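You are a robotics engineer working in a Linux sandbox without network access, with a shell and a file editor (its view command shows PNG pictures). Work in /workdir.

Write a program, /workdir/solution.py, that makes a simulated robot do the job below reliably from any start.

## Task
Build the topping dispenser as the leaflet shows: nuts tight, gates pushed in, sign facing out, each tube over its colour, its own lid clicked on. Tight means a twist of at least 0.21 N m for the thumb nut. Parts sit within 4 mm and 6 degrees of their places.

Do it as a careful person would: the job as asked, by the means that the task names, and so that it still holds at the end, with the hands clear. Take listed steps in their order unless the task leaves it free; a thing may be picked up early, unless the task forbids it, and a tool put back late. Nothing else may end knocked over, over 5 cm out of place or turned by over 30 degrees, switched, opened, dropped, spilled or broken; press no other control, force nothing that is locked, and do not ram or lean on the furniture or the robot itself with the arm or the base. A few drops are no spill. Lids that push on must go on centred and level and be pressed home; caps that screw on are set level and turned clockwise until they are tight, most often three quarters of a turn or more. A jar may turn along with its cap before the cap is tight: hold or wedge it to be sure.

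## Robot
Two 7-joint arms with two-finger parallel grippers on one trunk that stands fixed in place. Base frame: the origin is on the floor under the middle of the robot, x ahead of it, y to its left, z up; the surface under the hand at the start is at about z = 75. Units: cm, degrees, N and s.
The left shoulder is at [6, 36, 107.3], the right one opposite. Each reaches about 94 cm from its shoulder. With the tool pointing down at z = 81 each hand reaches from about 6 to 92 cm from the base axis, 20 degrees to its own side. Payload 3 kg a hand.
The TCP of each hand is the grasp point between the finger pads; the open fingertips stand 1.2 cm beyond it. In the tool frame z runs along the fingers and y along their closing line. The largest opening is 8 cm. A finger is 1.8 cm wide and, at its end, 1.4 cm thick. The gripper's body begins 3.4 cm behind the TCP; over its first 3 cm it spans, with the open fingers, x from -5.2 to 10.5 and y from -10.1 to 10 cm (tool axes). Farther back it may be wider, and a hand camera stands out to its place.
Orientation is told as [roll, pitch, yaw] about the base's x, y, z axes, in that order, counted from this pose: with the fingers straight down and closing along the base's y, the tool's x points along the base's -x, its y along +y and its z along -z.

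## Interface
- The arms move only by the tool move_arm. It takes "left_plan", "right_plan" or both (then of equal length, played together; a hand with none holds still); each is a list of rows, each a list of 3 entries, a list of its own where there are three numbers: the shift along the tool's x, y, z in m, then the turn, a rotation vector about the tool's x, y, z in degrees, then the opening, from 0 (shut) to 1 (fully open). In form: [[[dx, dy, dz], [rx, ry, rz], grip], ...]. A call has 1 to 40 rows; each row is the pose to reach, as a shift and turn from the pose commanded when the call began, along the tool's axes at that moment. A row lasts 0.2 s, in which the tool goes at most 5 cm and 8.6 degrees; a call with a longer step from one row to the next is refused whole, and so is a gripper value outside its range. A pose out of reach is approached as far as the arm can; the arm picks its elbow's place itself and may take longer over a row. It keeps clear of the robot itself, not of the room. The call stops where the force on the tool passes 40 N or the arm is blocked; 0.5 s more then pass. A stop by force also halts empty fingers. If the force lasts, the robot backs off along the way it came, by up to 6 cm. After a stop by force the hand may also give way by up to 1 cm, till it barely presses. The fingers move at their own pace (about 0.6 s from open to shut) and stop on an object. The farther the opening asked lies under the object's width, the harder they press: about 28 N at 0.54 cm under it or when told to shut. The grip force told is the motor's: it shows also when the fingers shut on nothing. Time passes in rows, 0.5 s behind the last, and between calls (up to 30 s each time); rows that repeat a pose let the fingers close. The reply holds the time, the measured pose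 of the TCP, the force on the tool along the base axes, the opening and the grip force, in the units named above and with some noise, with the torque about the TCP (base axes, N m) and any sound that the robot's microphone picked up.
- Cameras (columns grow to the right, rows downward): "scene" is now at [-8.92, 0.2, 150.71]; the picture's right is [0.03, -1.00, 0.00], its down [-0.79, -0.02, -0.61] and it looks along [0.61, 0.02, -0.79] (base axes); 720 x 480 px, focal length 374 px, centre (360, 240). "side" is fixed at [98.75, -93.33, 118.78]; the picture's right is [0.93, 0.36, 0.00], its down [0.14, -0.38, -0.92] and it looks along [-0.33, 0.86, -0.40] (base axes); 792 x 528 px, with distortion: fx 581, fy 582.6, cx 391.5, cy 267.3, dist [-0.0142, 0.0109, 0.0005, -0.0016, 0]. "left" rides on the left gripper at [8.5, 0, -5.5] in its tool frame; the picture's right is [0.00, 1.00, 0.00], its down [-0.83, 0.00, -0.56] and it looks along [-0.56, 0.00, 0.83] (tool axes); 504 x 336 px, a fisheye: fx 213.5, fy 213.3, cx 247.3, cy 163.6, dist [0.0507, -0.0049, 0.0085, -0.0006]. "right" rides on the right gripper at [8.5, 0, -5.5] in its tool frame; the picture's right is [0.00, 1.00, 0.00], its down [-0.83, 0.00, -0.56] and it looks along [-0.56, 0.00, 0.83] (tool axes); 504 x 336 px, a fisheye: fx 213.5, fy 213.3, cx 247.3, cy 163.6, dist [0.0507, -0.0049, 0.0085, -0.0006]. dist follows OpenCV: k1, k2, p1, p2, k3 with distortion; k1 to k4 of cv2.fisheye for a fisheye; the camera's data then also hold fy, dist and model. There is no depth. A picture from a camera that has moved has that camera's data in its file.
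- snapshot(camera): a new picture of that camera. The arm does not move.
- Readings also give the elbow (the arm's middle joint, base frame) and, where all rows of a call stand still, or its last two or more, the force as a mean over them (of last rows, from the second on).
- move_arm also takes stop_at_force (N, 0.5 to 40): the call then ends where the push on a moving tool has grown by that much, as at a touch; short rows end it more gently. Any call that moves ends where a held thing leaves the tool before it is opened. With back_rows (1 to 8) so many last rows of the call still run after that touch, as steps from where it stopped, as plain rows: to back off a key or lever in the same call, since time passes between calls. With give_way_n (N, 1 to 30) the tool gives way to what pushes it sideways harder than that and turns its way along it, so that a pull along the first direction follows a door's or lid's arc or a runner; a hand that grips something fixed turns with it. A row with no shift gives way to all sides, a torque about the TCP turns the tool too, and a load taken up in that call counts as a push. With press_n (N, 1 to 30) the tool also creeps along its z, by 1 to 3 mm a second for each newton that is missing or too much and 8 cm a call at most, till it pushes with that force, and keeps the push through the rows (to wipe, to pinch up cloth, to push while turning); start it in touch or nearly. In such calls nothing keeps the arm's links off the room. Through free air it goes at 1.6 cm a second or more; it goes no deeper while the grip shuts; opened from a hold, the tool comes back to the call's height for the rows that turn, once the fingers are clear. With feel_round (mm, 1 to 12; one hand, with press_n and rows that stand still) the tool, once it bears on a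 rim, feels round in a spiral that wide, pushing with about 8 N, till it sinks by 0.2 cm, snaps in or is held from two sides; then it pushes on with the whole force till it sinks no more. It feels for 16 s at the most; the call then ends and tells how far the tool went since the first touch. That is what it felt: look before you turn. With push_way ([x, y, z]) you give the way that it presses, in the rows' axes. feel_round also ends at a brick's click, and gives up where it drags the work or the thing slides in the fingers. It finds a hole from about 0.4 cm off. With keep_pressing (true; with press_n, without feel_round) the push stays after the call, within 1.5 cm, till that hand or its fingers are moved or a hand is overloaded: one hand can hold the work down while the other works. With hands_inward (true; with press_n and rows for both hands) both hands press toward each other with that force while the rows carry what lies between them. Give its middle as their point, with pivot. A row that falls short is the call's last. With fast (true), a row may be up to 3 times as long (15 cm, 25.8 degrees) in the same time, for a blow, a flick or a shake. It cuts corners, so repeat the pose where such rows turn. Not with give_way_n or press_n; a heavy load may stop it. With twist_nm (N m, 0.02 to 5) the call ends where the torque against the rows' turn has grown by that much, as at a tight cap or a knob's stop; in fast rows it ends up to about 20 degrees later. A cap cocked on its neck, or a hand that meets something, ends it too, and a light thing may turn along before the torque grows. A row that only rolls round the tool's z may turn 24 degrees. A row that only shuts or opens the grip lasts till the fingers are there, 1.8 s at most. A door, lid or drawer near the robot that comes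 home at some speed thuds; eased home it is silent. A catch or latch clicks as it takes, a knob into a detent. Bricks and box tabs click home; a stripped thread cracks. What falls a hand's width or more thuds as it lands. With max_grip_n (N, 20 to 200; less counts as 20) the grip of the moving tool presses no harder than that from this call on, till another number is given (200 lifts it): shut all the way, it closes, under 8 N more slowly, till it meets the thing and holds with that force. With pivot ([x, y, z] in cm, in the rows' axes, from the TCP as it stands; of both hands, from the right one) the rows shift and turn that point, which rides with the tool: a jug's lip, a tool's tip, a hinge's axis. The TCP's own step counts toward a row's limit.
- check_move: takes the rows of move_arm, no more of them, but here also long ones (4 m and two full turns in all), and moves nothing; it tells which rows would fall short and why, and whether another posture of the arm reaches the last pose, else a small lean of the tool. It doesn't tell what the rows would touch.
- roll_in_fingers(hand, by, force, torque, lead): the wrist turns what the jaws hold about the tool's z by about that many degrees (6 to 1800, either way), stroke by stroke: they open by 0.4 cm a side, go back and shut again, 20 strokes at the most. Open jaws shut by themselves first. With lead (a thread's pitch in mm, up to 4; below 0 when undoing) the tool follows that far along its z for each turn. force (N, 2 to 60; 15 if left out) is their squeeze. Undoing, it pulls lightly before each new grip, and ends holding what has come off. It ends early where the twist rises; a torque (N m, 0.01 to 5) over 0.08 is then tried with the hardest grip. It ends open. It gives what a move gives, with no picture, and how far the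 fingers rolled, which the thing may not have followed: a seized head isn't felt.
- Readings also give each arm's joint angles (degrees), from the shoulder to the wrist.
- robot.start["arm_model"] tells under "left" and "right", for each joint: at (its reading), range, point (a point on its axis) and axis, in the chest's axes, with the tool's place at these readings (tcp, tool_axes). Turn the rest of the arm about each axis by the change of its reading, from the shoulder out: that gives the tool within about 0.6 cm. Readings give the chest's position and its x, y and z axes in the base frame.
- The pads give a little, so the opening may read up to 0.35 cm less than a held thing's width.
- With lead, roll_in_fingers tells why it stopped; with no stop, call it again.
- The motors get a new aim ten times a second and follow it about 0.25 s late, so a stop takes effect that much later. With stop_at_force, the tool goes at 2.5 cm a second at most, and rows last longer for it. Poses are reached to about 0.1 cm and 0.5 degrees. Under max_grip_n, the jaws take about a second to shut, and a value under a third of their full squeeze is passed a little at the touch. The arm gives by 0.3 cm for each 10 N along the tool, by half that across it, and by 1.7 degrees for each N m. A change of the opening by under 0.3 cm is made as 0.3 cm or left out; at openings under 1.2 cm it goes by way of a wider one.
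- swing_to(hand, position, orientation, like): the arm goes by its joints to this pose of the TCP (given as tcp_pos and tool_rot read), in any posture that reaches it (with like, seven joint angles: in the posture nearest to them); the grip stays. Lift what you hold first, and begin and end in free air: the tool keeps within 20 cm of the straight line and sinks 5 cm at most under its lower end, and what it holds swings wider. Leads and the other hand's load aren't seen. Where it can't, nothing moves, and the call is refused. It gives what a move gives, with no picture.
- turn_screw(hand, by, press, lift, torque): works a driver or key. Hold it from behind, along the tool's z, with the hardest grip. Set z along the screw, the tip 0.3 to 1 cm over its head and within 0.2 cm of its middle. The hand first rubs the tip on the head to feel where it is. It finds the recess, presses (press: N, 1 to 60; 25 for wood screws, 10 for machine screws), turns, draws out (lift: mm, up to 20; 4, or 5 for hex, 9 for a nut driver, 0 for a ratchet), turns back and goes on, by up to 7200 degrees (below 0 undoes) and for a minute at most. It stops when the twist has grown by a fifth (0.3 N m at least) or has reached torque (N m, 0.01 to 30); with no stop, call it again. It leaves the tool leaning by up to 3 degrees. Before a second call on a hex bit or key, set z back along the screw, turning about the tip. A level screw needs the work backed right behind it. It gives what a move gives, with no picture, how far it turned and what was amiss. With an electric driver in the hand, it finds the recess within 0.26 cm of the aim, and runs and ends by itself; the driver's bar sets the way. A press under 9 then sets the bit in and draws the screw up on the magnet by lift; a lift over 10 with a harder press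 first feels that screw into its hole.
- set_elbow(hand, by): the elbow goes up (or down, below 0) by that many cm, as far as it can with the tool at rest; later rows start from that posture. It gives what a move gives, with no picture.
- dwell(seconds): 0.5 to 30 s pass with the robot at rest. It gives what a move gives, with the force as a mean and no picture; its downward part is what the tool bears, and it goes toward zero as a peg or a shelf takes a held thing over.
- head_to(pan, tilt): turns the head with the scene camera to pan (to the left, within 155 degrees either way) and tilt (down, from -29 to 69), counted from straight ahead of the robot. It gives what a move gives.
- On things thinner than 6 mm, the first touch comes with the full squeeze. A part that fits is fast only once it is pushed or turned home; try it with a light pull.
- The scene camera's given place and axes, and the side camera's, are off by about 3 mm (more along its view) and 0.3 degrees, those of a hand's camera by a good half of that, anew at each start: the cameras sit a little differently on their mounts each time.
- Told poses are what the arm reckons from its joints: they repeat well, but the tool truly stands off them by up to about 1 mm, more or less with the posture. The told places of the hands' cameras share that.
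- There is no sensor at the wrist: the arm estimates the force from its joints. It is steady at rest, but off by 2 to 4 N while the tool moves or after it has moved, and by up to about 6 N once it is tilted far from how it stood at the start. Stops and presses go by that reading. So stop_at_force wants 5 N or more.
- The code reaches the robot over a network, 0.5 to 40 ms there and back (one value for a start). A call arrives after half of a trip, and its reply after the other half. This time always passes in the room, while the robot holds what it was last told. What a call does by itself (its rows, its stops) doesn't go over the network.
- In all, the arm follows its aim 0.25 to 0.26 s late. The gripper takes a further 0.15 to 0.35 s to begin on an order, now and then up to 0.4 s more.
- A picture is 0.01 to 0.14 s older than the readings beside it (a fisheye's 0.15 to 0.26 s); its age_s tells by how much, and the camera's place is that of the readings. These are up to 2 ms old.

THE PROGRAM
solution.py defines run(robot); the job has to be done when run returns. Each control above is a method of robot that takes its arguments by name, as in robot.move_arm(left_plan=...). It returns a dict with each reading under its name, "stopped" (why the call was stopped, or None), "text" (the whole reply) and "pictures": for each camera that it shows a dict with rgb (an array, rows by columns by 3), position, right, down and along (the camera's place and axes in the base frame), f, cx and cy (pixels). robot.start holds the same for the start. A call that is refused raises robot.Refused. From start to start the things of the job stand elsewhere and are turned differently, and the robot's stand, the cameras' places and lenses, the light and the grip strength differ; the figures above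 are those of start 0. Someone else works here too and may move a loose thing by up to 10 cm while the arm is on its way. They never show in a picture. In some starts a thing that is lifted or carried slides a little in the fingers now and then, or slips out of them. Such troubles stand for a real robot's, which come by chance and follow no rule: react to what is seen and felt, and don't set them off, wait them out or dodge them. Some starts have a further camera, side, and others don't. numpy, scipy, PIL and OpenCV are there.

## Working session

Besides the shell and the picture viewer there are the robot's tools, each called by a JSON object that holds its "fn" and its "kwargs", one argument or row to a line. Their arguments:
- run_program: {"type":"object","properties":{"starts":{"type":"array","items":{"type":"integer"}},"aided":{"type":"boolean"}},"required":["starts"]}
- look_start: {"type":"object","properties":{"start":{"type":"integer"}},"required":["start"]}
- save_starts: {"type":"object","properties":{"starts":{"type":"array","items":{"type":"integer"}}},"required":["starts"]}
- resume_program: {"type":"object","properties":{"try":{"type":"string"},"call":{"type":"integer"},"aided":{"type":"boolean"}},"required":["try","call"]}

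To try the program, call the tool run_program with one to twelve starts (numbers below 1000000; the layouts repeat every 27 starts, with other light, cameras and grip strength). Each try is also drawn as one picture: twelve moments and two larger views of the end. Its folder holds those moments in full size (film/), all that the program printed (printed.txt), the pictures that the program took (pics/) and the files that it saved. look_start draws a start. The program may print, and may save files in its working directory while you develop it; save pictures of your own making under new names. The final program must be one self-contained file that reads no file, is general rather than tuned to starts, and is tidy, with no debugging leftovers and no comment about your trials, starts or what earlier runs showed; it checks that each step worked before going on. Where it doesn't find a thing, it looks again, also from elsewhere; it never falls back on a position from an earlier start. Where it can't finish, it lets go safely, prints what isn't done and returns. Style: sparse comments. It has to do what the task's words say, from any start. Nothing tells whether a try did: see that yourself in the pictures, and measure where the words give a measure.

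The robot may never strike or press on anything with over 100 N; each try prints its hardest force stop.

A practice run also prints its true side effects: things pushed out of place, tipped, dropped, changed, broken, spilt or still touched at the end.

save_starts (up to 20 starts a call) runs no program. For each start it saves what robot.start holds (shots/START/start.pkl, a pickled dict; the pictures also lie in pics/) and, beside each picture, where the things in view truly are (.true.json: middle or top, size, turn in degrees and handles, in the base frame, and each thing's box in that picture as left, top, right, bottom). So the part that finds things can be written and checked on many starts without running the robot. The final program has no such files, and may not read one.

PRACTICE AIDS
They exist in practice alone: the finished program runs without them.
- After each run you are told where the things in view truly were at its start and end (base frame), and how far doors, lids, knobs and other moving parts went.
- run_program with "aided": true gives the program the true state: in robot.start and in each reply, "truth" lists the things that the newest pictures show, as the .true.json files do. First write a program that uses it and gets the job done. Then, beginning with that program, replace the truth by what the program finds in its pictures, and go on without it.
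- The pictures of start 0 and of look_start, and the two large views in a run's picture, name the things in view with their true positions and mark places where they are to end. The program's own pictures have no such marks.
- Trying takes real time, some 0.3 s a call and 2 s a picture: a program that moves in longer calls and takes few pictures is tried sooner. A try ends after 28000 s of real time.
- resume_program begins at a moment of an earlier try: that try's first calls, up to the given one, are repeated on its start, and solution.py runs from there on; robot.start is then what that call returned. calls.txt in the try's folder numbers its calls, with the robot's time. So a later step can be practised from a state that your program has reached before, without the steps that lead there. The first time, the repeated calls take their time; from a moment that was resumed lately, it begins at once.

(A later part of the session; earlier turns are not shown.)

```bash
cd /workdir && cat src/90_run.py
```

```text
# ---------------------------------------------------------------- the leaflet's steps

ATTEMPTS = 6
SIGN_TRIES = sorted(np.linspace(-0.52, 0.52, 9), key=abs)
OUTLINES = {TRAY: HALF_BUILT, BRIDGE: HALF_BUILT, TUBE: BUILT}


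class Builder(Worker):
    def __init__(self, robot):
        super().__init__(robot)
        self.fitted = {}

    def survey(self):
        tour = self.tour()
        for hand, views in tour.items():
            align_with_fingertips(views)
            hand.mount = inverse(views[0].tool) @ views[0].pose
            hand.grey = np.median([view.grey for view in views], axis=0)
            for view in views:
                view.grey = hand.grey
        views = sum(tour.values(), [])
        bench = Bench(views)
        bench.things += bench.search(LARGE + SMALL, views, bench.things)
        self.bench = self.rig.bench = bench
        for kind in (Counter(LARGE + SMALL) - Counter(thing.kind for thing in bench.things)).elements():
            missing = Thing(kind, bench.table.pose)
            self.find_again(missing)
            bench.things.append(missing)
        holder = bench.the(HOLDER)
        bench.things.append(Thing(SIGN, holder.pose @ IN_HOLDER, parent=holder))
        for hand, own in tour.items():
            own += self.look_round(hand, bench.the(STAND).centre + (0, 10 * hand.side, 0))
        views = sum(tour.values(), [])
        for thing in bench.every(*LARGE, *SMALL):
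            self.refit(thing, views)
        calibrate(list(tour.values()), bench.things)
        for hand, own in tour.items():
            log("mount", difference(np.eye(4), inverse(hand.mount) @ inverse(own[0].tool) @ own[0].pose), len(own))  #DEV
            hand.mount = inverse(own[0].tool) @ own[0].pose
        tubes = sorted(bench.every(TUBE), key=lambda tube: pinkness(tube, views, bench.things))
        for tube, flavour in zip(tubes, ("green", "brown", "pink")):
            tube.flavour = flavour
        self.planner = Planner(self.rig)

    def draw_post(self, draw):
        """Slides the stand by a post, lifting that end a little so that it doesn't dig in. Tells whether it did."""
        rig, stand = self.rig, self.bench.the(STAND)
        for _ in range(3):
            draw = replace(draw, start=stand.pose)
            if np.linalg.norm(post_of(draw.poses[-1], draw.side) - post_of(stand.pose, draw.side)) < 0.7:
                return True
            hand, path = self.planner.post_grip(draw)
            if not hand or self.planner.in_the_way(draw.poses, 0.5):
                break
            rig.make_ready(hand)
            rig.travel(hand, raised(path[0], 9), FULLY_OPEN)
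            if self.confirm(stand, hand):
                rig.set_jaws(hand, 4)
                if rig.move(hand, path[0], 0.5, stop_at_force=8) and apart(hand.pose, path[0])[0] > 0.5:
                    raise Trouble("the fingers met something beside the post")
                rig.set_jaws(hand, 0)
                log("  draw", draw.course.__name__, hand.name, P(stand.pose), P(draw.poses[-1]), hand.gap)  #DEV
                if abs(hand.gap - POST_WIDTH) < 0.5:
                    rig.play({hand: [raised(tool, POST_LIFT) for tool in path[:1] * 2 + path] + path[-1:] * 2})
                    self.bench.relocate(stand, draw.poses[-1])
                rig.set_jaws(hand, 4)
                rig.move(hand, raised(hand.pose, 6), 1)
                self.measure_stand(hand)
                return post_travel(stand.pose, draw.poses[-1]) < 8
        return False

    def keep_within_reach(self, outline, reserved):
        for thing in self.bench.loose:
            if self.planner.shut_in(thing, outline):
                self.clear_away(thing, reserved)

    def place_stand(self):
        """Brings the stand to where both hands will reach its front, clearing its way first."""
        stand, planner = self.bench.the(STAND), self.planner
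        for _ in range(5):
            if planner.in_reach(stand.pose, 0.5) and planner.finished(stand.pose).holder_move(0.7):
                break
            draws, blocking = planner.stand_move()
            planner.dispenser.pose = draws[-1].goal
            log(" stand", P(stand.pose), [(d.course.__name__, d.side, P(d.poses[-1])) for d in draws], [thing.kind.name for thing in blocking])  #DEV
            reserved = [Thing(STAND, pose) for pose in passed_by(draws)[::-3]]
            for thing in sorted(blocking, key=lambda each: each.kind not in LARGE):
                if thing in planner.in_the_way(passed_by(draws)):
                    self.clear_away(thing, reserved)
            self.keep_within_reach(HALF_BUILT, reserved)
            for draw in draws:
                if not self.draw_post(draw):
                    break
        else:
            raise Trouble("the stand doesn't come within reach")
        planner.dispenser.pose = stand.pose

    def read_sign(self, sign, holder):
        """Measures where the sign stands and which way it faces."""
        views = self.look_round(self.nearer_hand(sign.centre), sign.centre)
        if not self.refit(holder, views):
            self.find_again(holder)
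        blockers = self.bench.blockers(sign)
        labels = [colourfulness(holder.pose @ turn(z=yaw) @ IN_HOLDER, views, blockers) for yaw in (0, 180)]
        log("  labels", labels)  #DEV
        if labels[1] > labels[0]:
            self.bench.relocate(holder, holder.pose @ turn(z=180))
            self.holder_home = None if self.holder_home is None else self.holder_home @ turn(z=180)
        self.refit(sign, views)

    def clamp_sign(self, sign, stand):
        """Takes the sign between both hands, as one hand round it would not fit under the bridge."""
        rig, wide = self.rig, self.planner.sign_team(stand.pose, 1)
        for hand in rig.hands:
            rig.park(hand)
        for hand in rig.hands:
            rig.travel(hand, raised(sign.pose @ wide[hand], 4), FULLY_OPEN)
        if not self.refit(sign, [rig.look(hand) for hand in rig.hands], FIXED, FAINT):
            raise Trouble("the sign isn't where it was")
        if rig.carry(wide, between(raised(sign.pose, 4), sign.pose, 0.4, 5), stop_at_force=8):
            raise Trouble("the fingers met something beside the sign")
        slack = self.squeeze(wide, sign)
        for wider in (0.5, 0.2, 0, -0.1, -0.2):
            team = self.planner.sign_team(stand.pose, wider)
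            rig.carry(team, [sign.pose] * 3)
            log("  squeeze", wider, self.squeeze(team, sign) - slack, [hand.gap for hand in team])  #DEV
            if wider <= 0 and self.squeeze(team, sign) - slack > 6:
                return team
        rig.carry(wide, [sign.pose] * 2)
        raise Trouble("the sign isn't between the fingers")

    def squeeze(self, team, sign):
        return np.mean([np.sign(offset[0, 3]) * hand.reading("contact_force") @ sign.pose[:3, 0]
                        for hand, offset in team.items()])

    def lead_sign(self, team, sign, seat, ends, **options):
        """Moves the sign till its two ends stand off their places as given. Tells how far it stops above that."""
        _, askew, aslant = np.degrees((ends[1] - ends[-1]) / SIGN_LENGTH)
        goal = sign.pose = seat.pose() @ shift(*(ends[1] + ends[-1]) / 2) @ turn(y=-aslant, z=askew)
        changes = {hand: difference(hand.pose, goal @ offset) for hand, offset in team.items()}
        self.rig.play({hand: [nudged(hand.pose, change * k / 8) for k in range(1, 9)] for hand, change in changes.items()},
                      **options)
        return max(hand.pose[2, 3] - (goal @ offset)[2, 3] for hand, offset in team.items())

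    def walk_in(self, team, sign, seat, first):
        """Lets the sign into its slot end by end, trying each at several places across the mouth."""
        ends = {side: np.array([-0.3 * first, 0, seat.depth + 0.4]) for side in (first, -first)}
        lead = partial(self.lead_sign, team, sign, seat, ends)
        for end in ends.values():
            for across in SIGN_TRIES:
                end[1] = across
                lead()
                end[2] = seat.depth - 0.6
                short = lead(stop_at_force=7)
                log("  sign", first, across, short, self.squeeze(team, sign), [hand.reading("contact_force") for hand in team])  #DEV
                if short < 0.3:
                    break
                end[2] = seat.depth + 0.4
                lead()
            else:
                return False
            ends[1][0] = ends[-1][0] = 0.07 * first
        ends[1][::2] = ends[-1][::2] = 0, 0.12
        return lead(stop_at_force=9) < 0.5

    def lower_sign(self, team, sign, seat):
        """Carries the sign to a slot and lets it in. Tells whether it is seen there."""
        rig = self.rig
        path = rig.route(team, raised(sign.pose, 2), seat.pose(3), sign)
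        if path is None:
            return False
        rig.carry(team, between(sign.pose, raised(sign.pose, 2), 0.4, 5) + path)
        sign.parent = None
        for first in (1, -1, 1):
            held = sign.pose = seat.pose(seat.depth + 0.7)
            rig.carry(team, [held] * 4)
            self.refit(sign, [rig.look(hand) for hand in team], CLAMPED, SEEN, own_axes=True)
            if (self.walk_in({hand: inverse(sign.pose) @ held @ team[hand] for hand in team}, sign, seat, first)
                    and self.sticking_out(sign, seat, [rig.look(hand) for hand in team]) < 0.7):
                sign.parent = seat.parent
                return True
        return False

    def fit_sign(self):
        rig, planner = self.rig, self.planner
        sign, holder, stand = map(self.bench.the, (SIGN, HOLDER, STAND))
        self.measure_stand(*rig.hands)
        self.read_sign(sign, holder)
        if not planner.sign_in_reach(sign.pose, 0.4):
            self.relay(holder, lambda: planner.holder_move(1.5, 0.9, 0.4))
            self.read_sign(sign, holder)
        team = self.clamp_sign(sign, stand)
        for seat in (Seat(stand, IN_CLIPS, 1.2), Seat(holder, IN_HOLDER, 1.0)):
            if self.lower_sign(team, sign, seat):
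                break
        wide = planner.sign_team(stand.pose, 1)
        for _ in range(2):
            rig.carry(wide, [sign.pose] * 2)
        rig.carry(wide, between(sign.pose, sign.pose @ shift(0, -0.5, 5), 0.7, 5))
        sign.pose = seat.pose()
        if sign.parent is not stand or not any(self.in_place(sign, hand) for hand in team):
            raise Trouble("the sign isn't in its clips")

    def return_holder(self):
        if self.holder_home is not None:
            grasp = self.fetch(self.bench.the(HOLDER), partial(self.planner.site, pose=self.holder_home))
            self.put_down(grasp.hand, grasp.goal)

    def fit(self, kind, place, parent, offset, depth, finish=None, **options):
        parent = self.bench.the(STAND) if parent is STAND else self.fitted[parent]
        seat, thing = Seat(parent, shift(*offset), depth, **options), self.fitted.get((kind, place))
        if thing and not self.in_place(thing, self.nearer_hand(thing.centre), seat.stiff):
            del self.fitted[kind, place]
            thing.parent = None
            self.find_again(thing)
        if (kind, place) not in self.fitted:
            if kind in OUTLINES:
                self.keep_within_reach(OUTLINES[kind], [])
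            self.rig.heard = ""
            self.fitted[kind, place] = self.install([each for each in self.bench.every(kind) if not each.parent
                                                     and each.flavour in (None, FLAVOURS[place + 1])], seat)
        if finish:
            finish(self.fitted[kind, place])

    def steps(self):
        def step(kind, *arguments, **options):
            return kind.name, partial(self.fit, kind, *arguments, **options)

        yield "finding the parts", self.survey
        yield "stand", self.place_stand
        yield step(TRAY, 0, STAND, (0, ROW_Y, BASE_TOP), 0.4)
        for k in COLUMNS:
            yield step(CUP, k, (TRAY, 0), (k * PITCH, 0, TRAY_FLOOR), 0.5)
        yield step(BRIDGE, 0, STAND, (0, ROW_Y, POST_TOP), 2.3)
        for k in SIDES:
            yield step(NUT, k, (BRIDGE, 0), (k * POST_X, 0, 1.2), 1.12, self.tighten, stiff=1.1)
        for k in COLUMNS:
            yield step(VALVE, k, (BRIDGE, 0), (k * PITCH, 0, -1), 2.2)
        for k in COLUMNS:
            yield step(GATE, k, (VALVE, k), (0, -0.65, 2.76), 5.03, axis=(0, 1, 0), gripping=True)
        for k in COLUMNS:
            yield step(TUBE, k, (VALVE, k), (0, 0, 4.04), 1.46)
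        for k, lid in zip(COLUMNS, LIDS):
            yield step(lid, 0, (TUBE, k), (0, 0, 8.4), 0.8, self.click, stiff=0.15)
        yield "sign", self.fit_sign
        yield "putting the sign's holder back", self.return_holder

    def persist(self, step):
        for hand in self.rig.hands:
            hand.failures.clear()
        for attempt in range(ATTEMPTS):
            try:
                if attempt and self.planner:
                    self.recover()
                return step()
            except Exception:
                log("TROUBLE", sys.exc_info()[1] if sys.exc_info()[0] is Trouble else traceback.format_exc())  #DEV
                if attempt == ATTEMPTS - 1:
                    raise

    def withdraw(self):
        for hand, action in itertools.product(self.rig.hands, (self.set_aside, self.lower_load, self.rig.park)):
            with contextlib.suppress(Trouble):
                action(hand)

    def build(self):
        steps = list(self.steps())
        for number, (name, step) in enumerate(steps):
            if skip(self, name): continue  #DEV
            try:
                self.persist(step)
            except Exception as trouble:
                print(f"Stopped, because {trouble}. Not done: {', '.join(name for name, _ in steps[number:])}.")
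                break
        if self.bench:
            self.withdraw()


def run(robot):
    Builder(robot).build()
```

```bash
cd /workdir && cat src/60_plan.py
```

```text
# ---------------------------------------------------------------- planning

PITCHES = [0] + [side * angle for angle in (10, 15, 20, 30, 38, 45, 52, 60, 75, 90, 105, 120, 130, 150) for side in SIDES]
FIXTURES = (LEAFLET, EASEL_FOOT, RACK)
FURNITURE = (*FIXTURES, HOLDER, SIGN)
IN_CLIPS = shift(0, CLIP_Y, BASE_TOP)
SIGN_SPAN, SIGN_LEAN, SIGN_SPLAY = 14.15, 26.5, 6
BRACES = ((PITCH, ROW_Y, 13.9, 0), (14.3, -4.6, BASE_TOP, 0.3), (POST_X, ROW_Y, 12.4, 1.5))  # x, y, z and a cost
BRACE_GAP = 1.5
MOST_INWARD = 60
POST_GRIP_Z, POST_WIDTH, POST_LIFT = 8.9, 1.8, 0.4


@dataclass
class Seat:
    """Where a part belongs on its parent, how deep it goes in along which of its axes, and how much of that is stiff."""
    parent: Thing
    offset: np.ndarray
    depth: float
    stiff: float = 0.0
    axis: tuple = (0, 0, -1)
    gripping: bool = False
    hands: list = None

    def pose(self, short=0.0):
        return self.parent.pose @ self.offset @ shift(*-short * np.array(self.axis))

    def hover(self, hand, height=6):
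        return raised(self.pose(self.depth + 1.5) @ inverse(hand.hold), height)

    @property
    def way(self):
        return self.pose()[:3, :3] @ self.axis


@dataclass
class Grasp:
    """A way to bring a part to a goal: take is the tool in the part's frame, hold the part in the tool's."""
    cost: float
    hand: Hand
    grip: Grip
    take: np.ndarray
    hold: np.ndarray
    goal: np.ndarray


@lru_cache(maxsize=8192)
def tool_on_part(grip, yaw, pitch):
    return turn(*grip.slant) @ pointing_down(grip.centre, yaw, pitch)


class Site:
    """A pose in which a part is taken or put, with the best tool pose there for each way of holding it."""

    def __init__(self, rig, thing, pose, most_lean=60, ignored=(), foreseen=(), makeshift=False):
        self.rig, self.part, self.most_lean = rig, Thing(thing.kind, pose), most_lean
        self.things = [rig.bench.wall, *rig.bench.others(thing, *rig.bench.riders(thing), *ignored), *foreseen]
        self.hands, self.run_up, self.exact = rig.hands, [np.zeros(3)], False
        self.grips = makeshift_grips(self.part) if makeshift else thing.kind.grips
        self.turns = pose @ np.array(thing.kind.symmetries[:1 if makeshift else None])
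        self.stance = lru_cache(maxsize=None)(self.stance)

    def strain(self, hand, tool):
        if lean_of(tool) > self.most_lean + 3 or hand not in self.hands:
            return np.inf
        joints, slack = hand.posture(tool)[:2]
        if joints[0] > MOST_INWARD or slack < 0.4 or (slack := min(slack, hand.slack(raised(tool, 12)))) < 0.4:
            return np.inf
        failures = [angle for distance, angle in (apart(pose, tool) for pose in hand.failures) if distance < 3]
        if len(failures) > 2:
            return np.inf
        return ((lean_of(tool) / 20) ** 2 + 1.5 / (slack + 0.5) + abs(joints[6]) / 400
                + max(-hand.side * tool[1, 3], 0) / 20 + sum(1 + 5 * ramp(angle, 90, 0) for angle in failures))

    def crowding(self, hand, tool, gap):
        own = hand.balls(tool, gap)
        if over_table(own) < 0.1 or self.rig.rooms(own, [self.part])[0] < 0.1:
            return np.inf
        if self.rig.rooms(np.vstack([own[::9], own[-ARM_BALLS:]]), self.things).min() < 0.35:
            return np.inf
        own = np.vstack([own + (*offset, 0) for offset in self.run_up])
        rooms = self.rig.rooms(own, self.things)
        other = self.rig.other(hand)
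        if rooms.min() < 0.35 or self.rig.arms_apart({hand: raised(tool, 20), other: other.rest}) < 2:
            return np.inf
        above = np.vstack([coarse(own) + (0, 0, height, 0) for height in range(0, 26, 3)])
        approach = self.rig.rooms(above, self.rig.bench.every(LEAFLET)).min()
        return np.inf if approach < 0.2 else (np.maximum(2 - rooms, 0) ** 2).sum() + (3 - approach) ** 2 / 2

    def stance(self, hand, grip, yaw, pitch):
        best = np.inf, None
        if not grip.pitches[0] <= pitch <= grip.pitches[1] or (grip.rough and self.exact):
            return best
        tools = self.turns @ tool_on_part(grip, yaw, pitch)
        tools = tools[tools[:, 2, 2] < -np.cos(np.radians(self.most_lean + 3))]
        for strain, k in sorted((self.strain(hand, tool), k) for k, tool in enumerate(tools)):
            if strain >= best[0]:
                break
            cost = strain + self.crowding(hand, tools[k], grip.width + grip.play)
            if cost < best[0]:
                best = cost, tools[k]
        return best

    def open_to(self, hand):
        return any(self.stance(hand, grip, yaw, pitch)[1] is not None
                   for pitch in PITCHES for grip in self.grips for yaw in grip.yaws)

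    def open(self):
        return any(map(self.open_to, self.hands))

    def takers(self):
        return list(filter(self.open_to, self.hands))


def post_of(stand, side):
    return apply(stand, (side * POST_X, ROW_Y, POST_GRIP_Z))


def post_travel(start, goal):
    return sum(np.linalg.norm(post_of(goal, side) - post_of(start, side)) for side in SIDES)


def swivelled(pose, pivot, angle):
    return shift(*pivot) @ turn(z=angle) @ shift(*-pivot) @ pose


def heel_of(stand, side):
    """The point about which the stand turns while its other end is lifted."""
    return apply(stand, (side * 16.8, 0, POST_GRIP_Z))


def towed(stand, side, goal):
    """The stand's poses as a post is drawn straight till that end is where it is in the goal."""
    way, poses = np.zeros(3), [stand]
    for _ in range(3):
        way += heel_of(goal, side) - heel_of(poses[-1], side)
        poses, count = [stand], int(np.linalg.norm(way)) + 1
        for _ in range(count):
            post = post_of(poses[-1], side)
            lever = post - heel_of(poses[-1], -side)
            spin = np.cross(lever, way / count)[2] / (lever @ lever)
            poses.append(shift(*way / count) @ swivelled(poses[-1], post, np.degrees(spin)))
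    return poses


def swung(stand, side, goal):
    """The stand's poses as a post is led round the far end till the stand is turned like the goal."""
    angle = wrapped(yaw_of(goal) - yaw_of(stand))
    return [swivelled(stand, heel_of(stand, -side), part) for part in np.linspace(0, angle, int(abs(angle) / 2) + 2)]


@dataclass
class Draw:
    """One move of the stand by the post on one side."""
    course: callable
    side: int
    start: np.ndarray
    goal: np.ndarray

    @cached_property
    def poses(self):
        return self.course(self.start, self.side, self.goal)


def passed_by(draws):
    return [pose for draw in draws for pose in draw.poses]


class Planner:
    """Chooses grasps, stopovers and the stand's place. It moves nothing."""

    def __init__(self, rig):
        self.rig, self.bench = rig, rig.bench
        self.dispenser = Thing(BUILT, self.bench.the(STAND).pose)

    def site(self, thing, pose=None, most_lean=60, **company):
        return Site(self.rig, thing, thing.pose if pose is None else pose, most_lean, **company)

    def imagined(self, things):
        """A planner for a bench with other things on it."""
        rig = copy.copy(self.rig)
        rig.bench = copy.copy(self.bench)
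        rig.bench.things = things
        return Planner(rig)

    def finished(self, stand, outline=BUILT):
        return self.imagined([*self.bench.every(*FURNITURE), Thing(STAND, stand), Thing(outline, stand)])

    def shut_in(self, thing, outline):
        """Whether a loose part can be got at now, but not once the dispenser has grown to this outline."""
        later = self.finished(self.dispenser.pose, STAND if thing.kind is CUP else outline)
        return not later.site(thing, None, 50).open() and self.site(thing, ignored=self.bench.loose).open()

    def target(self, thing, seat):
        site = self.site(thing, seat.pose(), 20)
        site.exact = True
        if seat.gripping:
            seat.hands = site.hands = seat.hands or self.pushers(thing, seat)
            site.run_up = np.outer(spread(-seat.depth - 1, 0, 2.1), seat.way)
        return site

    def pushers(self, thing, seat):
        """The hands that can push a part into its seat while the other one holds the stand."""
        grip, hands = thing.kind.grips[0], []
        for hand in self.rig.hands:
            tool = max((seat.pose() @ pointing_down(grip.centre, yaw) for yaw in grip.yaws), key=hand.slack)
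            if any(True for _ in self.braces(self.rig.other(hand), seat, inverse(tool) @ seat.pose(), 1.3)):
                hands.append(hand)
        return hands or self.rig.hands

    def grasp(self, source, target):
        best = None
        for pitch, grip, hand in itertools.product(PITCHES, source.grips, self.rig.hands):
            least_lean = 0 if any(grip.slant) else abs(abs(pitch) - tilt_of(target.part.pose))
            for yaw in grip.yaws:
                bound = (best.cost if best else 1000) - grip.cost
                if least_lean <= target.most_lean + 3 and (least_lean / 20) ** 2 < bound:
                    first, take = source.stance(hand, grip, yaw, pitch)
                    second, put = target.stance(hand, grip, yaw, pitch) if first < bound else (np.inf, None)
                    if first + second < bound:
                        best = Grasp(first + second + grip.cost, hand, grip, inverse(source.part.pose) @ take,
                                     inverse(put) @ target.part.pose, target.part.pose)
        return best

    def resting_places(self, thing, rest, near, reserved=(), teams=()):
        """Free poses on the table that a hand of each team reaches."""
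        kind = self.bench.whole(thing)
        things = [self.bench.wall, *self.bench.others(thing, *self.bench.riders(thing)), *reserved]
        for point in self.bench.free_spots(thing, near, reserved, 3 if tilt_of(rest) < 1 else 6):
            if all(any(hand.slack(pointing_down(point + 4 * UP)) > 0.5 for hand in team) for team in teams):
                for yaw in range(0, max(kind.period, 1) if tilt_of(rest) < 1 else 360, 30):
                    pose = shift(*point) @ turn(z=yaw) @ rest
                    skin = apply(pose, thinned(kind.shape.skin, 150))
                    if on_table(self.bench.table, skin, 4) and self.rig.rooms(balls(skin, 0.01), things).min() > 1.5:
                        yield pose

    def righting(self, thing, pose):
        """A move that leaves a tipped part less tipped where it lies."""
        site = self.site(thing, pose)
        return next(filter(None, (self.grasp(site, self.site(thing, goal)) for goal in thing.kind.less_tipped(pose))), None)

    def stopover(self, thing, target=None, reserved=(), makeshift=False):
        """A move to a place on the table from which the target is in reach, or where the part can be righted."""
        source, kind = self.site(thing, makeshift=makeshift), thing.kind
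        teams = [site.takers() for site in (source, target) if site]
        near = [thing.centre, target.part.centre if target else (55, thing.centre[1], TABLE_Z)]
        if tilt_of(thing.pose) > 20:
            near += [(55, thing.centre[1] / 2, TABLE_Z)]
        foreseen = [] if target else [self.dispenser]
        tilt = tilt_of(thing.pose)
        rests = [turn(*tilt_axis(pose) * tilt_of(pose)) for pose in kind.less_tipped(thing.pose)]
        rests += [way for way in kind.tipped if abs(tilt_of(way) - tilt) <= 20]
        for rest in [kind.resting(rest) for rest in rests if tilt - tilt_of(rest) < (75 if makeshift else 105)]:
            options = []
            for count, pose in zip(range(500), self.resting_places(thing, rest, near, reserved, teams)):
                site = self.site(thing, pose, foreseen=foreseen)
                first = second = self.grasp(source, site)
                if first and tilt_of(kind.settled(pose)) > 40:
                    second = self.righting(thing, kind.settled(pose))
                elif first and target and tilt_of(thing.pose) < 20:
                    second = self.grasp(site, target)
                if second:
                    options.append((first.cost + second.cost + 0.1 * len(options), first))
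                if len(options) >= max(6 - count // 15, 1):
                    break
            if options:
                return min(options, key=lambda option: option[0])[1]
        return None if makeshift else self.stopover(thing, target, reserved, True)

    def vacancy(self, thing, reserved):
        """A place for a large part, and the fewest small ones that have to leave it."""
        loose, source, options = self.bench.loose, self.site(thing), []
        bare = self.imagined(self.bench.others(*loose))
        for pose in bare.resting_places(thing, np.eye(4), [thing.centre], reserved, [source.takers()]):
            place = Thing(thing.kind, pose)
            options.append((place, [other for other in loose if place.distance(other.surface(40)).min() < 2]))
        for place, tenants in sorted(options, key=lambda option: len(option[1])):
            if self.grasp(source, self.site(thing, place.pose, ignored=tenants, foreseen=[self.dispenser])):
                return place, tenants
        raise Trouble(f"there is no place to put the {thing.kind.name} aside")

    def parking(self, hand):
        """A free place on the table for a hand's load as it is held."""
        thing = hand.load
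        rests = [np.eye(4), *map(thing.kind.resting, thing.kind.tipped)]
        for rest in sorted(rests, key=lambda rest: lean_of(rest @ inverse(hand.hold))):
            for pose in itertools.islice(self.resting_places(thing, rest, [thing.centre], teams=[[hand]]), 400):
                for symmetry in thing.kind.symmetries:
                    site, tool = self.site(thing, pose @ symmetry), pose @ symmetry @ inverse(hand.hold)
                    if site.strain(hand, tool) < np.inf and site.crowding(hand, raised(tool, 0.3), hand.gap + 1) < 5:
                        return pose @ symmetry
        raise Trouble(f"there is no place to put the {thing.kind.name} down")

    def crowders(self, thing):
        """The fewest loose neighbours that have to go before a thing can be taken."""
        near = sorted((other for other in self.bench.loose if other is not thing),
                      key=lambda other: np.linalg.norm(other.centre - thing.centre) - other.kind.shape.radius)
        groups = [group for count in range(4) for group in itertools.combinations(near[:5], count)]
        return next((group for makeshift in (False, True) if self.site(thing, ignored=near, makeshift=makeshift).open()
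                     for group in groups if self.site(thing, ignored=group, makeshift=makeshift).open()), ())

    def braces(self, hand, seat, hold, least_room):
        """Poses in which a hand's fingertips bear on the dispenser, clear of the other hand as it fills a seat."""
        rig, stand = self.rig, self.bench.the(STAND).pose
        start, end = [seat.pose(short) @ inverse(hold) for short in (seat.depth + 1.5, -0.5)]
        push = [raised(start, 6), start, *between(start, end, 3.6, 5), raised(end, 4)]
        pusher = np.vstack([coarse(rig.other(hand).balls(tool, 5)) for tool in push])
        middle, options = apply(inverse(stand), end[:3, 3])[0], []
        for (x, y, z, cost), side, yaw, pitch in itertools.product(BRACES, SIDES, range(0, 360, 30), range(-60, 61, 15)):
            tool = stand @ pointing_down((side * x, y, z), yaw, pitch) @ shift(0.9 * np.sign(pitch), 0, -FINGERTIP)
            if min(hand.slack(tool), hand.slack(raised(tool, 8))) > 1 and abs(side * x - middle) > 3:
                own = np.vstack([coarse(hand.balls(raised(tool, height), BRACE_GAP)) for height in (0, 3)])
                if (room := min(clearance(own, pusher), 4)) > least_room:
                    lever = 3 * (abs(side * x - middle) > 16)
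                    options.append((cost + lever + 6 / room + (pitch / 45) ** 2 + 1 / hand.slack(tool), tool))
        for _, tool in sorted(options, key=lambda option: option[0]):
            own = hand.balls(raised(tool, 0.4), BRACE_GAP)
            if min(over_table(own), *rig.rooms(own, [self.bench.wall, *self.bench.things])) > 0.9:
                yield tool

    def sign_team(self, stand, wider=0.0):
        """The tools in the sign's frame as the backs of two open fingers press on its ends, clear of the bridge."""
        ends = {hand: hand.side * np.sign(stand[1, 0]) for hand in self.rig.hands}
        return {hand: pointing_down((end * (SIGN_SPAN + wider), -1.25, 2.75), 90 - end * SIGN_SPLAY, -SIGN_LEAN)
                for hand, end in ends.items()}

    def stand_slack(self, stand):
        """The least reach that the arms have to spare in the steps, with the stand in this pose."""
        slack = min(hand.slack(raised(stand @ IN_CLIPS @ offset, height))
                    for hand, offset in self.sign_team(stand).items() for height in (0, 8))
        for x, z in itertools.product((-POST_X, 0, POST_X), (4, 30)):
            if slack > 0:
                tool = pointing_down(apply(stand, (x, 0, z)))
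                slack = min(slack, max(hand.slack(tool) for hand in self.rig.hands) - 2)
        return slack

    def in_reach(self, stand, room):
        """Whether the hands have reach and room to spare for building on a stand in this pose."""
        if self.stand_slack(stand) < room + 0.3:
            return False
        tools = {hand: stand @ IN_CLIPS @ offset for hand, offset in self.sign_team(stand).items()}
        own = np.vstack([hand.balls(tool, FULLY_OPEN) for hand, tool in tools.items()])
        things = [self.bench.wall, *self.bench.every(LEAFLET, RACK)]
        turning = np.vstack([circle(*post_of(stand, side) + 7 * UP, 10.8, 2)[:, :3] for side in SIDES])
        return (self.rig.rooms(np.vstack([own, balls(turning, 0.1)]), things).min() > room
                and self.rig.arms_apart(tools) > 1 + room)

    def post_grip(self, draw):
        """A hand and its path that lead a post through a draw, closing along the way."""
        posts = np.array([post_of(pose, draw.side) for pose in draw.poses])
        headings = [np.degrees(np.arctan2(y, x)) for x, y, _ in np.gradient(posts, axis=0)]
        things = [self.bench.wall, *self.bench.every(*FURNITURE, TUBE)]
        for pitch, hand, yaw in itertools.product((0, -15, 15, -30, 30), self.rig.hands, (-90, 90)):
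            path = [pointing_down(post, heading + yaw, pitch) for post, heading in zip(posts, headings)]
            checked = path[::3] + [path[-1], raised(path[0], 8), raised(path[-1], 8)]
            if (all(hand.slack(tool) > 0.8 for tool in checked)
                    and all(self.rig.rooms(hand.balls(tool, 4), things).min() > 0.8 for tool in checked)):
                return hand, path
        return None, None

    def in_the_way(self, poses, margin=1.5):
        things = self.bench.others(self.bench.the(STAND))
        skins = [thing.surface(int(12 * thing.kind.shape.radius)) for thing in things]
        points, base = np.vstack(skins), STAND.shape.solids[0]
        room = np.min([base.distance(apply(inverse(pose), points) * (1, 1, 0)) for pose in poses[::-3]], axis=0)
        owners = np.repeat(np.arange(len(things)), list(map(len, skins)))
        before = base.distance(apply(inverse(poses[0]), points) * (1, 1, 0))
        return list({things[k].parent or things[k]: k for k in owners[room < np.minimum(margin, before - 0.2)]})

    def passable(self, poses, kinds=FURNITURE):
        return not any(thing.kind in kinds for thing in self.in_the_way(poses))

    def stand_ways(self, first, goals):
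        """Ways that begin with the given draws and go on to a goal, with the parts in their way, the easiest first."""
        start = first[-1].poses[-1] if first else self.bench.the(STAND).pose
        queue = sorted((post_travel(start, goal), k, side, None) for k, goal in enumerate(goals) for side in SIDES)
        while queue:
            length, k, side, way = heapq.heappop(queue)
            if way:
                yield way
                continue
            tow = Draw(towed, side, start, goals[k])
            draws = [*first, tow, Draw(swung, -side, tow.poses[-1], goals[k])]
            if self.passable(passed_by(draws), FIXTURES):
                blocking = self.in_the_way(passed_by(draws))
                cost = length + sum(45 if thing.kind is HOLDER else 5 + 2 * thing.kind.shape.radius for thing in blocking)
                heapq.heappush(queue, (cost, k, side, (draws, blocking)))

    def openings(self, stand, goals):
        """Draws that may bring the stand out of a tight spot, beginning with none."""
        def possible(course, start, ends):
            draws = [Draw(course, side, start, end) for end in ends for side in SIDES]
            return [draw for draw in draws if self.passable(draw.poses) and self.post_grip(draw)[0]]

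        def swings(start):
            return possible(swung, start, [start @ turn(z=way * angle) for angle in (25, 50, 80) for way in SIDES])

        yield []
        tows = possible(towed, stand, [shift(*12 * turn(z=yaw)[:3, 0]) @ stand for yaw in range(90, 271, 45)])
        ways = [[draw] for draw in tows + swings(stand)] + [[tow, swing] for tow in tows for swing in swings(tow.poses[-1])]
        yield from sorted(ways, key=lambda way: 40 * len(way) + min(post_travel(way[-1].poses[-1], goal) for goal in goals))

    def stand_move(self):
        """Draws that bring the stand within reach, and the parts to clear away before."""
        stand = self.bench.the(STAND).pose
        poses = [shift(x, y, stand[2, 3]) @ turn(z=side * 90 + yaw) for x in np.arange(45, 77, 1.5)
                 for y in range(-24, 25, 2) for side in SIDES for yaw in range(-30, 31, 10)]
        for room in (1.5, 0.9):
            goals, unfit = [pose for pose in poses if self.in_reach(pose, room) and self.passable([stand, pose])], set()
            for first in self.openings(stand, goals) if goals else ():
                for draws, blocking in self.stand_ways(first, goals):
                    if id(draws[-1].goal) not in unfit and all(self.post_grip(draw)[0] for draw in draws):
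                        if self.finished(draws[-1].goal).holder_move(min(room, 1.2)):
                            return draws, blocking
                        unfit.add(id(draws[-1].goal))
        raise Trouble("there is no place for the stand")

    def sign_in_reach(self, pose, room):
        """Whether both hands can take the sign in this pose and bring it over the clips."""
        stand, sign = self.bench.the(STAND).pose, self.bench.the(SIGN)
        things = [self.bench.wall, *self.bench.others(sign, self.bench.the(HOLDER))]
        tools = {hand: pose @ offset for hand, offset in self.sign_team(stand, 1).items()}
        return (all(hand.slack(raised(tool, height)) > room for hand, tool in tools.items() for height in (0, 6))
                and all(self.rig.rooms(hand.balls(tool, FULLY_OPEN), things).min() > room for hand, tool in tools.items())
                and self.rig.arms_apart(tools) > 1.2 + room
                and self.rig.route(self.sign_team(stand), raised(pose, 2), raised(stand @ IN_CLIPS, 3), sign) is not None)

    def holder_move(self, *rooms):
        """A move of the holder that brings the sign within reach of both hands, with as much room as can be."""
        holder, stand = self.bench.the(HOLDER), self.bench.the(STAND).pose
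        source, sign = self.site(holder), inverse(holder.pose) @ self.bench.the(SIGN).pose
        skin = thinned(self.bench.whole(holder).shape.skin, 150)
        turns = [turn(z=90 * np.sign(stand[1, 0]) + yaw) for yaw in sorted(range(-40, 41, 8), key=abs)]
        points = [point for point in self.bench.free_spots(holder, [holder.centre], (), 1.5)
                  if all(np.linalg.norm(point - hand.shoulder) < 95 for hand in self.rig.hands)]
        for room, point, rotation in itertools.product(rooms if source.open() else (), points, turns):
            pose = shift(*point) @ rotation
            if (self.sign_in_reach(pose @ sign, room) and self.rig.rooms(balls(apply(pose, skin), 0.01), source.things).min() > 1
                    and (grasp := self.grasp(source, self.site(holder, pose)))):
                return grasp
        return None
```

```bash
cd /workdir && cat src/50_arm.py
```

```text
# ---------------------------------------------------------------- arms

FINGERS_DOWN = np.diag([-1.0, 1.0, -1.0, 1.0])
UPPER_ARM, FOREARM, FOREARM_KINK = 32.66, 39.28, np.radians(12.1)
WRIST_OFFSET, FLANGE_TO_TCP = 8.8, 21.0
FOREARM_BALLS = np.array([(0, 0, 5.7), (0, 4, 5.7), (0, 8, 6), (5, 9, 4.8), (10, 8, 4.6), (15, 6.5, 5), (19, 3.5, 6.2),
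                          (23, 0, 6.5), (29, 0, 6.5)])  # back from the wrist, toward the side link, radius
ARM_BALLS = 18
JOINT_MARGINS = (8, 8, 8, 2, 8, 8, 6)
RISES = np.array([0, 3, 6, 10, 15, 21, 28])
FULLY_OPEN, FINGERTIP = 8.0, 1.2
GENTLE, FIRM = 20, 200
PICTURE_AGE = 0.4


def pointing_down(position, yaw=0.0, pitch=0.0, roll=0.0):
    return shift(*position) @ turn(z=yaw) @ turn(y=pitch) @ turn(x=roll) @ FINGERS_DOWN


def lean_of(tool):
    return 180 - tilt_of(tool)


def balls(points, radius):
    return np.column_stack([points, np.full(len(points), radius)])


@lru_cache(maxsize=None)
def hand_balls(gap):
    """The hand and the last link as balls (x, y, z, radius) in the tool frame."""
    body = [Box(span(2.2), span(10), (-5, -3.5)), Box(span(2.9), span(10), (-10.5, -5.5)),
            Box((-5.1, -3), span(1.5), (-7.7, -4.1)), Box((7.5, 10.4), span(1.4), (-8, -4.7)),
            Box((3, 8), span(1), (-10, -7.5))]
    parts = [balls(solid.skin(1.0), 0.3) for solid in body]
    for side in SIDES:
        for thickness, z in ((1.4, (-0.9, 1.2)), (1.9, (-1.9, -1.3)), (2.5, (-3.4, -2.2))):
            parts.append(balls(Box(span(0.9), (side * gap / 2, side * (gap / 2 + thickness)), z).skin(0.5), 0))
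    parts += [balls([(0, 0, z) for z in (-13, -17, -21, -25)], 5), balls([(-5, 5 * side, -12.6) for side in SIDES], 2.5)]
    return np.vstack(parts)


def coarse(own):
    """Fewer and larger balls for an arm."""
    return np.vstack([own[:-ARM_BALLS:7] + (0, 0, 0, 0.5), own[-ARM_BALLS:]])


def clearance(first, second):
    return (cdist(first[:, :3], second[:, :3]) - first[:, 3:] - second[:, 3]).min()


def over_table(own):
    return (own[:, 2] - own[:, 3]).min() - TABLE_Z


class Hand:
    """One arm: its readings, what it holds and where it can go."""

    def __init__(self, rig, name):
        self.rig, self.name = rig, name
        self.side = 1 if name == "left" else -1
        self.shoulder = np.array(rig.reply["chest position"]) + (6, 36 * self.side, 0)
        self.opening = FULLY_OPEN
        picture, told = rig.reply["pictures"][name], np.eye(4)
        told[:3] = np.column_stack([picture[key] for key in ("right", "down", "along", "position")])
        self.mount = inverse(self.pose) @ told
        self.grey = self.load = self.hold = self.grip = None
        self.failures, self.alone = [], {self: np.eye(4)}
        self.model = {key: np.array(value, float) for key, value in rig.robot.start["arm_model"][name].items()}

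    def reading(self, key):
        return np.array(self.rig.reply[f"{self.name}_{key}"], float)

    @property
    def pose(self):
        roll, pitch, yaw = self.reading("tool_rot")
        return pointing_down(self.reading("tcp_pos"), yaw, pitch, roll)

    @property
    def gap(self):
        return float(self.reading("finger_gap"))

    @property
    def rest(self):
        outward = self.side * self.rig.bench.table.pose[1, 3] + TABLE_HALF[1] - 16
        return pointing_down((46, self.side * np.clip(outward, 37, 50), 112))

    def posture(self, pose):
        """The joint angles with the elbow up, the slack to their limits, and the elbow, wrist and forearm axis."""
        along = pose[:3, 2]
        flange = pose[:3, 3] - FLANGE_TO_TCP * along
        crank = unit((flange - self.shoulder) * (1, 1, 0))
        for _ in range(3):
            offset = flange - WRIST_OFFSET * crank - self.shoulder
            reach, out = np.linalg.norm(offset), unit(offset * (1, 1, 0))
            corner = np.arccos(np.clip((FOREARM ** 2 + reach ** 2 - UPPER_ARM ** 2) / (2 * FOREARM * reach), -1, 1))
            dip = corner - np.arcsin(offset[2] / reach)
            bend = np.arctan2(-along[2], along @ out) - dip - FOREARM_KINK
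            slope = dip + FOREARM_KINK + min(bend - 0.2, 0)
            forearm = np.cos(slope) * out - np.sin(slope) * UP
            crank = unit(forearm - along * (forearm @ along))
        wrist = self.shoulder + offset
        elbow = wrist + FOREARM * (np.sin(dip) * UP - np.cos(dip) * out)
        left = np.array([-out[1], out[0], 0])
        lift = np.degrees(np.arctan2((elbow - self.shoulder) @ out, elbow[2] - self.shoulder[2])) - 14.6
        twist = np.degrees(np.arctan2(along @ left, -along @ (np.sin(slope) * out + np.cos(slope) * UP)))
        roll = np.degrees(np.arctan2(-crank @ pose[:3, 1], -crank @ pose[:3, 0]))
        joints = [-self.side * np.degrees(np.arctan2(out[1], out[0])), lift, 0, 90 + np.degrees(slope) - lift,
                  -self.side * twist, np.degrees(np.arccos(forearm @ along)), wrapped(self.side * roll + 45) - 45]
        slack = min(71.7 - reach, reach - 23.5, (np.degrees(bend) - 10) / 3, (80 - abs(twist)) / 5,
                    (140 - joints[5]) / 3, (154 - abs(joints[6] + 45)) / 4)
        return joints, slack, (elbow, wrist, forearm)

    def slack(self, pose):
        return self.posture(pose)[1]

    def chain(self, joints):
        """The tool's pose, and a point and the axis of each joint."""
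        frame, points, axes = shift(*self.rig.reply["chest position"]), [], []
        for point, axis, angle in zip(self.model["point"], self.model["axis"], joints - self.model["at"]):
            points.append(apply(frame, point))
            axes.append(frame[:3, :3] @ axis)
            frame = frame @ shift(*point) @ turn(*axis * angle) @ shift(*-point)
        tool = shift(*self.model["tcp"])
        tool[:3, :3] = self.model["tool_axes"].T
        return frame @ tool, np.array(points), np.array(axes)

    def follow(self, path):
        """The arm's places along a path as the robot's least joint motion leads it, or None near a limit.

        At a joint's limit the robot would throw its elbow aside.
        """
        joints, arms = self.reading("joint angles"), []
        if max(apart(self.pose, path[0])) > 10:
            joints = np.array(self.posture(path[0])[0])
        low, high = self.model["range"].T
        margins = np.minimum(JOINT_MARGINS, np.minimum(joints - low, high - joints) - 1.5).clip(-0.5)
        for pose in path:
            for _ in range(2 if arms else 6):
                tool, points, axes = self.chain(joints)
                jacobian = np.vstack([np.radians(np.cross(axes, tool[:3, 3] - points)).T, axes.T])
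                joints = joints + jacobian.T @ np.linalg.solve(jacobian @ jacobian.T + 1e-4 * np.eye(6),
                                                               difference(tool, pose))
            if (np.minimum(joints - low, high - joints) < margins).any():
                return None
            arms.append((points[3], points[4], axes[4] * np.sign(axes[4] @ (points[4] - points[3]))))
        return arms

    def balls(self, pose, gap, arm=None):
        elbow, wrist, forearm = arm or self.posture(pose)[2]
        aside = self.side * unit(np.cross(pose[:3, 2], forearm))
        link = np.column_stack([wrist + FOREARM_BALLS[:, :2] @ [-forearm, aside], FOREARM_BALLS[:, 2]])
        hand = hand_balls(round(gap, 1)).copy()
        hand[:, :3] = apply(pose, hand[:, :3])
        return np.vstack([hand, link, balls(elbow + np.outer((-5, 0, 5), unit(np.cross(wrist - elbow, forearm))), 7.3)])


class Rig:
    """The robot: its plain moves, its pictures and its ways round the things on the bench."""

    def __init__(self, robot):
        self.robot, self.reply = robot, dict(robot.start)
        self.hands = [Hand(self, "left"), Hand(self, "right")]
        self.bench, self.lost, self.heard = None, [], ""

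    def other(self, hand):
        return self.hands[hand is self.hands[0]]

    def call(self, control, **arguments):
        try:
            reply = getattr(self.robot, control)(**arguments)
        except self.robot.Refused as refusal:
            raise Trouble(f"{control} was refused: {refusal}") from None
        self.reply.update(reply)
        self.heard += "".join(line for line in reply["text"].splitlines() if line.startswith("heard"))
        for hand in self.hands:
            if hand.load:
                self.bench.relocate(hand.load, hand.pose @ hand.hold)
        return reply

    def plans(self, paths):
        length, plans = max(map(len, paths.values())), {}
        for hand, path in paths.items():
            back = inverse(hand.pose)
            steps = [back @ path[min(k, len(path) - 1)] for k in range(length)]
            plans[f"{hand.name}_plan"] = [[(step[:3, 3] / 100).tolist(), rotvec(step).tolist(),
                                           float(np.clip(hand.opening / FULLY_OPEN, 0, 1))] for step in steps]
        return plans

    def safe(self, hand, path, room):
        """Whether a path keeps the joints off their limits and the arm off the tall things."""
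        arms = hand.follow(path)
        if not arms or not self.bench:
            return bool(arms)
        rooms = [self.rooms(hand.balls(pose, 0, arm)[-ARM_BALLS:], self.bench.tall).min() for pose, arm in zip(path, arms)]
        return min(rooms) > min(room, rooms[0] - 0.2)

    def play(self, paths, **options):
        """Runs the hands along their paths. Tells whether a touch that was asked for has ended the move."""
        for hand, path in paths.items():
            if not self.safe(hand, [hand.pose] + path, 0.2):
                self.raise_elbow(hand, 0)
                if not self.safe(hand, [hand.pose] + path, -0.4):
                    hand.failures.append(path[-1])
                    raise Trouble("a move wouldn't be safe for the arm")
        for first in range(0, max(map(len, paths.values())), 40):
            part = {hand: path[first:first + 40] or [hand.pose] for hand, path in paths.items()}
            reply = self.call("move_arm", **self.plans(part), **options)
            stopped = reply["stopped"]
            for hand in paths:
                if hand.load and (hand.gap < 0.35 * hand.grip.width or "left the tool" in (stopped or "")):
                    self.bench.drop(hand.load)
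                    self.lost.append(hand.load)
                    hand.load = None
                    raise Trouble(f"the {self.lost[-1].kind.name} has slipped")
            if "out of reach" in reply["text"]:
                raise Trouble("a pose was out of reach")
            if stopped and not options:
                raise Trouble(f"a move was stopped: {stopped}")
            if stopped:
                return True
        return False

    def move(self, hand, goal, step=2.5, **options):
        return self.play({hand: between(hand.pose, goal, step, 7)}, **options)

    def settle_at(self, hand, goal, points=((0, 0, 0),), way=UP):
        """Moves to a pose, and again till some points in the tool frame are on their lines along the way."""
        for tolerance in (0.05, 0.05, 0.06, 0.07, 0.08, 0.1):
            self.move(hand, goal)
            error = np.linalg.norm(np.cross(apply(hand.pose, points) - apply(goal, points), way), axis=1).max()
            if error < tolerance:
                break
        if tolerance > 0.07: log("   settle", tolerance, error)  #DEV

    def set_jaws(self, hand, opening, squeeze=FIRM):
        hand.opening = min(opening, FULLY_OPEN)
        self.play({hand: [hand.pose] * 3}, max_grip_n=squeeze)

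    def carry(self, team, path, **options):
        return self.play({hand: [pose @ offset for pose in path] for hand, offset in team.items()}, **options)

    def look(self, hand):
        time.sleep(PICTURE_AGE)
        picture = self.call("snapshot", camera=hand.name)["pictures"][hand.name]
        view = View(picture, hand.pose, hand.mount, hand.gap, hand.grey)
        view.carried = [(hand.load.kind.shape, hand.load.pose)] if hand.load else []
        return view

    def rooms(self, own, things):
        """The distances of some balls, up to 3 cm, from each thing. Those of the fingers count threefold."""
        rooms = np.full(len(things), 3.0)
        for k, thing in enumerate(things):
            offsets = own[:, :3] - thing.centre
            near = own[np.einsum("ij,ij->i", offsets, offsets) < (thing.kind.shape.radius + own[:, 3] + 3) ** 2]
            if len(near):
                rooms[k] = ((thing.distance(near[:, :3]) - near[:, 3]) * np.where(near[:, 3], 1, 3)).min(initial=3)
        return rooms

    def arms_apart(self, poses):
        return clearance(*[coarse(hand.balls(poses.get(hand, hand.pose), hand.opening)) for hand in self.hands])

    def route(self, team, start, goal, load=None, hold=np.eye(4)):
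        """A frame's way up, across and down that keeps clear of everything, or None.

        The team tells where each tool is in that frame, and the hold where the load is.
        """
        carried = [load, *self.bench.riders(load)] if load else []
        things = [self.bench.wall, *self.bench.others(*carried)]
        cargo = np.vstack([np.zeros((0, 3))] + [apply(hold @ inverse(load.pose), thing.surface(300)) for thing in carried])

        def room(pose, arms, level=False):
            tools = {hand: pose @ offset for hand, offset in team.items()}
            own = [hand.balls(tools[hand], max(hand.gap, hand.opening), arm) + (0, 0, 0, 0.01 * level)
                   for hand, arm in zip(team, arms)]
            return min(*self.rooms(np.vstack(own + [balls(apply(pose, cargo), 0.01)]), things), self.arms_apart(tools))

        def passes(before, state, need, level):
            space, midway = room(*state, level), nudged(before, difference(before, state[0]) / 2)
            return space > need and (space == 3 or room(midway, state[1], level) > need)

        def slack(pose):
            return min(hand.slack(pose @ offset) for hand, offset in team.items())

        def rise(pose, height):
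            way = between(pose, raised(pose, max(height - pose[2, 3], 0)), 2.6 * pace, 7)
            return list(itertools.takewhile(lambda each: slack(each) > least_slack + 0.1, [pose] + way))

        lowest = TABLE_Z + (2 + max(pose[2, 3] - apply(pose, cargo)[:, 2].min() for pose in (start, goal)) if load else 14.5)
        least_slack, pace = min(0, slack(start) - 0.2, slack(goal) - 0.2), 1 / len(team)
        home = np.mean([hand.shoulder[:2] for hand in team], axis=0) * 0.6 + (56, 0)
        for detour, height, long_way in itertools.product((0, 0.4, 1), lowest + RISES, (0, 1)):
            up, down = rise(start, height), rise(goal, height)[::-1]
            across = between(up[-1], down[0], (2.8 if detour else 3.8) * pace, 7.5 * pace, long_way)
            if detour:
                bulge = ((*home, height) - across[len(across) // 2][:3, 3]) * (detour, detour, 1)
                across += [across[-1]] * int(np.linalg.norm(bulge) * 2 - len(across))
                across = [shift(*bulge * np.sin(np.pi * k / len(across))) @ pose for k, pose in enumerate(across, 1)]
            up, down = up[1:], down[1:]
            path = [start] + up + across + down
            if all(slack(pose) > least_slack for pose in path):
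                arms = [hand.follow([pose @ offset for pose in path]) for hand, offset in team.items()]
                if all(arms):
                    states = list(zip(path, zip(*arms)))
                    aloft = min(room(*states[k], True) for k in (len(up), -len(down) - 1))
                    needs = ([(min(0.2, room(*states[0]) - 0.3), False)] * len(up)
                             + [(np.clip(aloft - 0.3, 0.2, 1.2), True)] * len(across)
                             + [(np.clip(room(*states[-1]) - 0.3, 0, 0.2), False)] * len(down))
                    if all(passes(before, state, *need) for before, state, need in zip(path, states[1:], needs)):
                        return path[1:]
        return None

    def stops(self, hand, start, goal, load=None, hold=np.eye(4)):
        """The poses at which a hand halts on its way to a goal, to bring its elbow up again, or None."""
        for stops in ([goal], [raised(goal, 11), goal], [raised(start, 11), raised(goal, 11), goal], [hand.rest, goal]):
            if all(hand.slack(stop) > 0 for stop in stops[:-1]) and all(
                    self.route(hand.alone, *leg, load, hold) for leg in zip([start] + stops, stops)):
                return stops
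        return None

    def raise_elbow(self, hand, tolerance=0.7):
        upright = hand.posture(hand.pose)[2]
        if (upright[0][2] - hand.chain(hand.reading("joint angles"))[1][3, 2] > tolerance
                and self.rooms(hand.balls(hand.pose, 0)[-ARM_BALLS:], [self.bench.wall, *self.bench.things]).min() > 0.5):
            self.call("set_elbow", hand=hand.name, by=15)
            log("   elbow", hand.chain(hand.reading("joint angles"))[1][3] - upright[0], hand.reading("joint angles"))  #DEV

    def travel(self, hand, goal, opening=None):
        self.raise_elbow(hand)
        for stop in self.stops(hand, hand.pose, goal, hand.load, hand.hold) or [goal]:
            path = self.route(hand.alone, hand.pose, stop, hand.load, hand.hold)
            if path is None:
                raise Trouble(f"the {hand.name} hand has no free way")
            self.play({hand: path + [stop]})
            self.raise_elbow(hand)
        if opening not in (None, hand.opening):
            self.set_jaws(hand, opening)

    def park(self, hand):
        if max(apart(hand.pose, hand.rest)) > 3:
            self.travel(hand, hand.rest)
        if np.abs(hand.reading("joint angles") - hand.posture(hand.rest)[0]).max() > 15:
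            self.straighten(hand, hand.rest[:3, 3])

    def straighten(self, hand, position):
        """Points the tool straight down in free air, with the elbow up."""
        self.call("swing_to", hand=hand.name, position=position.tolist(), orientation=[0, 0, 0],
                  like=[float(angle) for angle in hand.posture(pointing_down(position))[0]])

    def make_ready(self, hand):
        """Gets the other arm out of the way, and straightens this one if its elbow has wandered."""
        self.park(self.other(hand))
        if abs(hand.reading("joint angles")[2]) > 25:
            self.park(hand)
```

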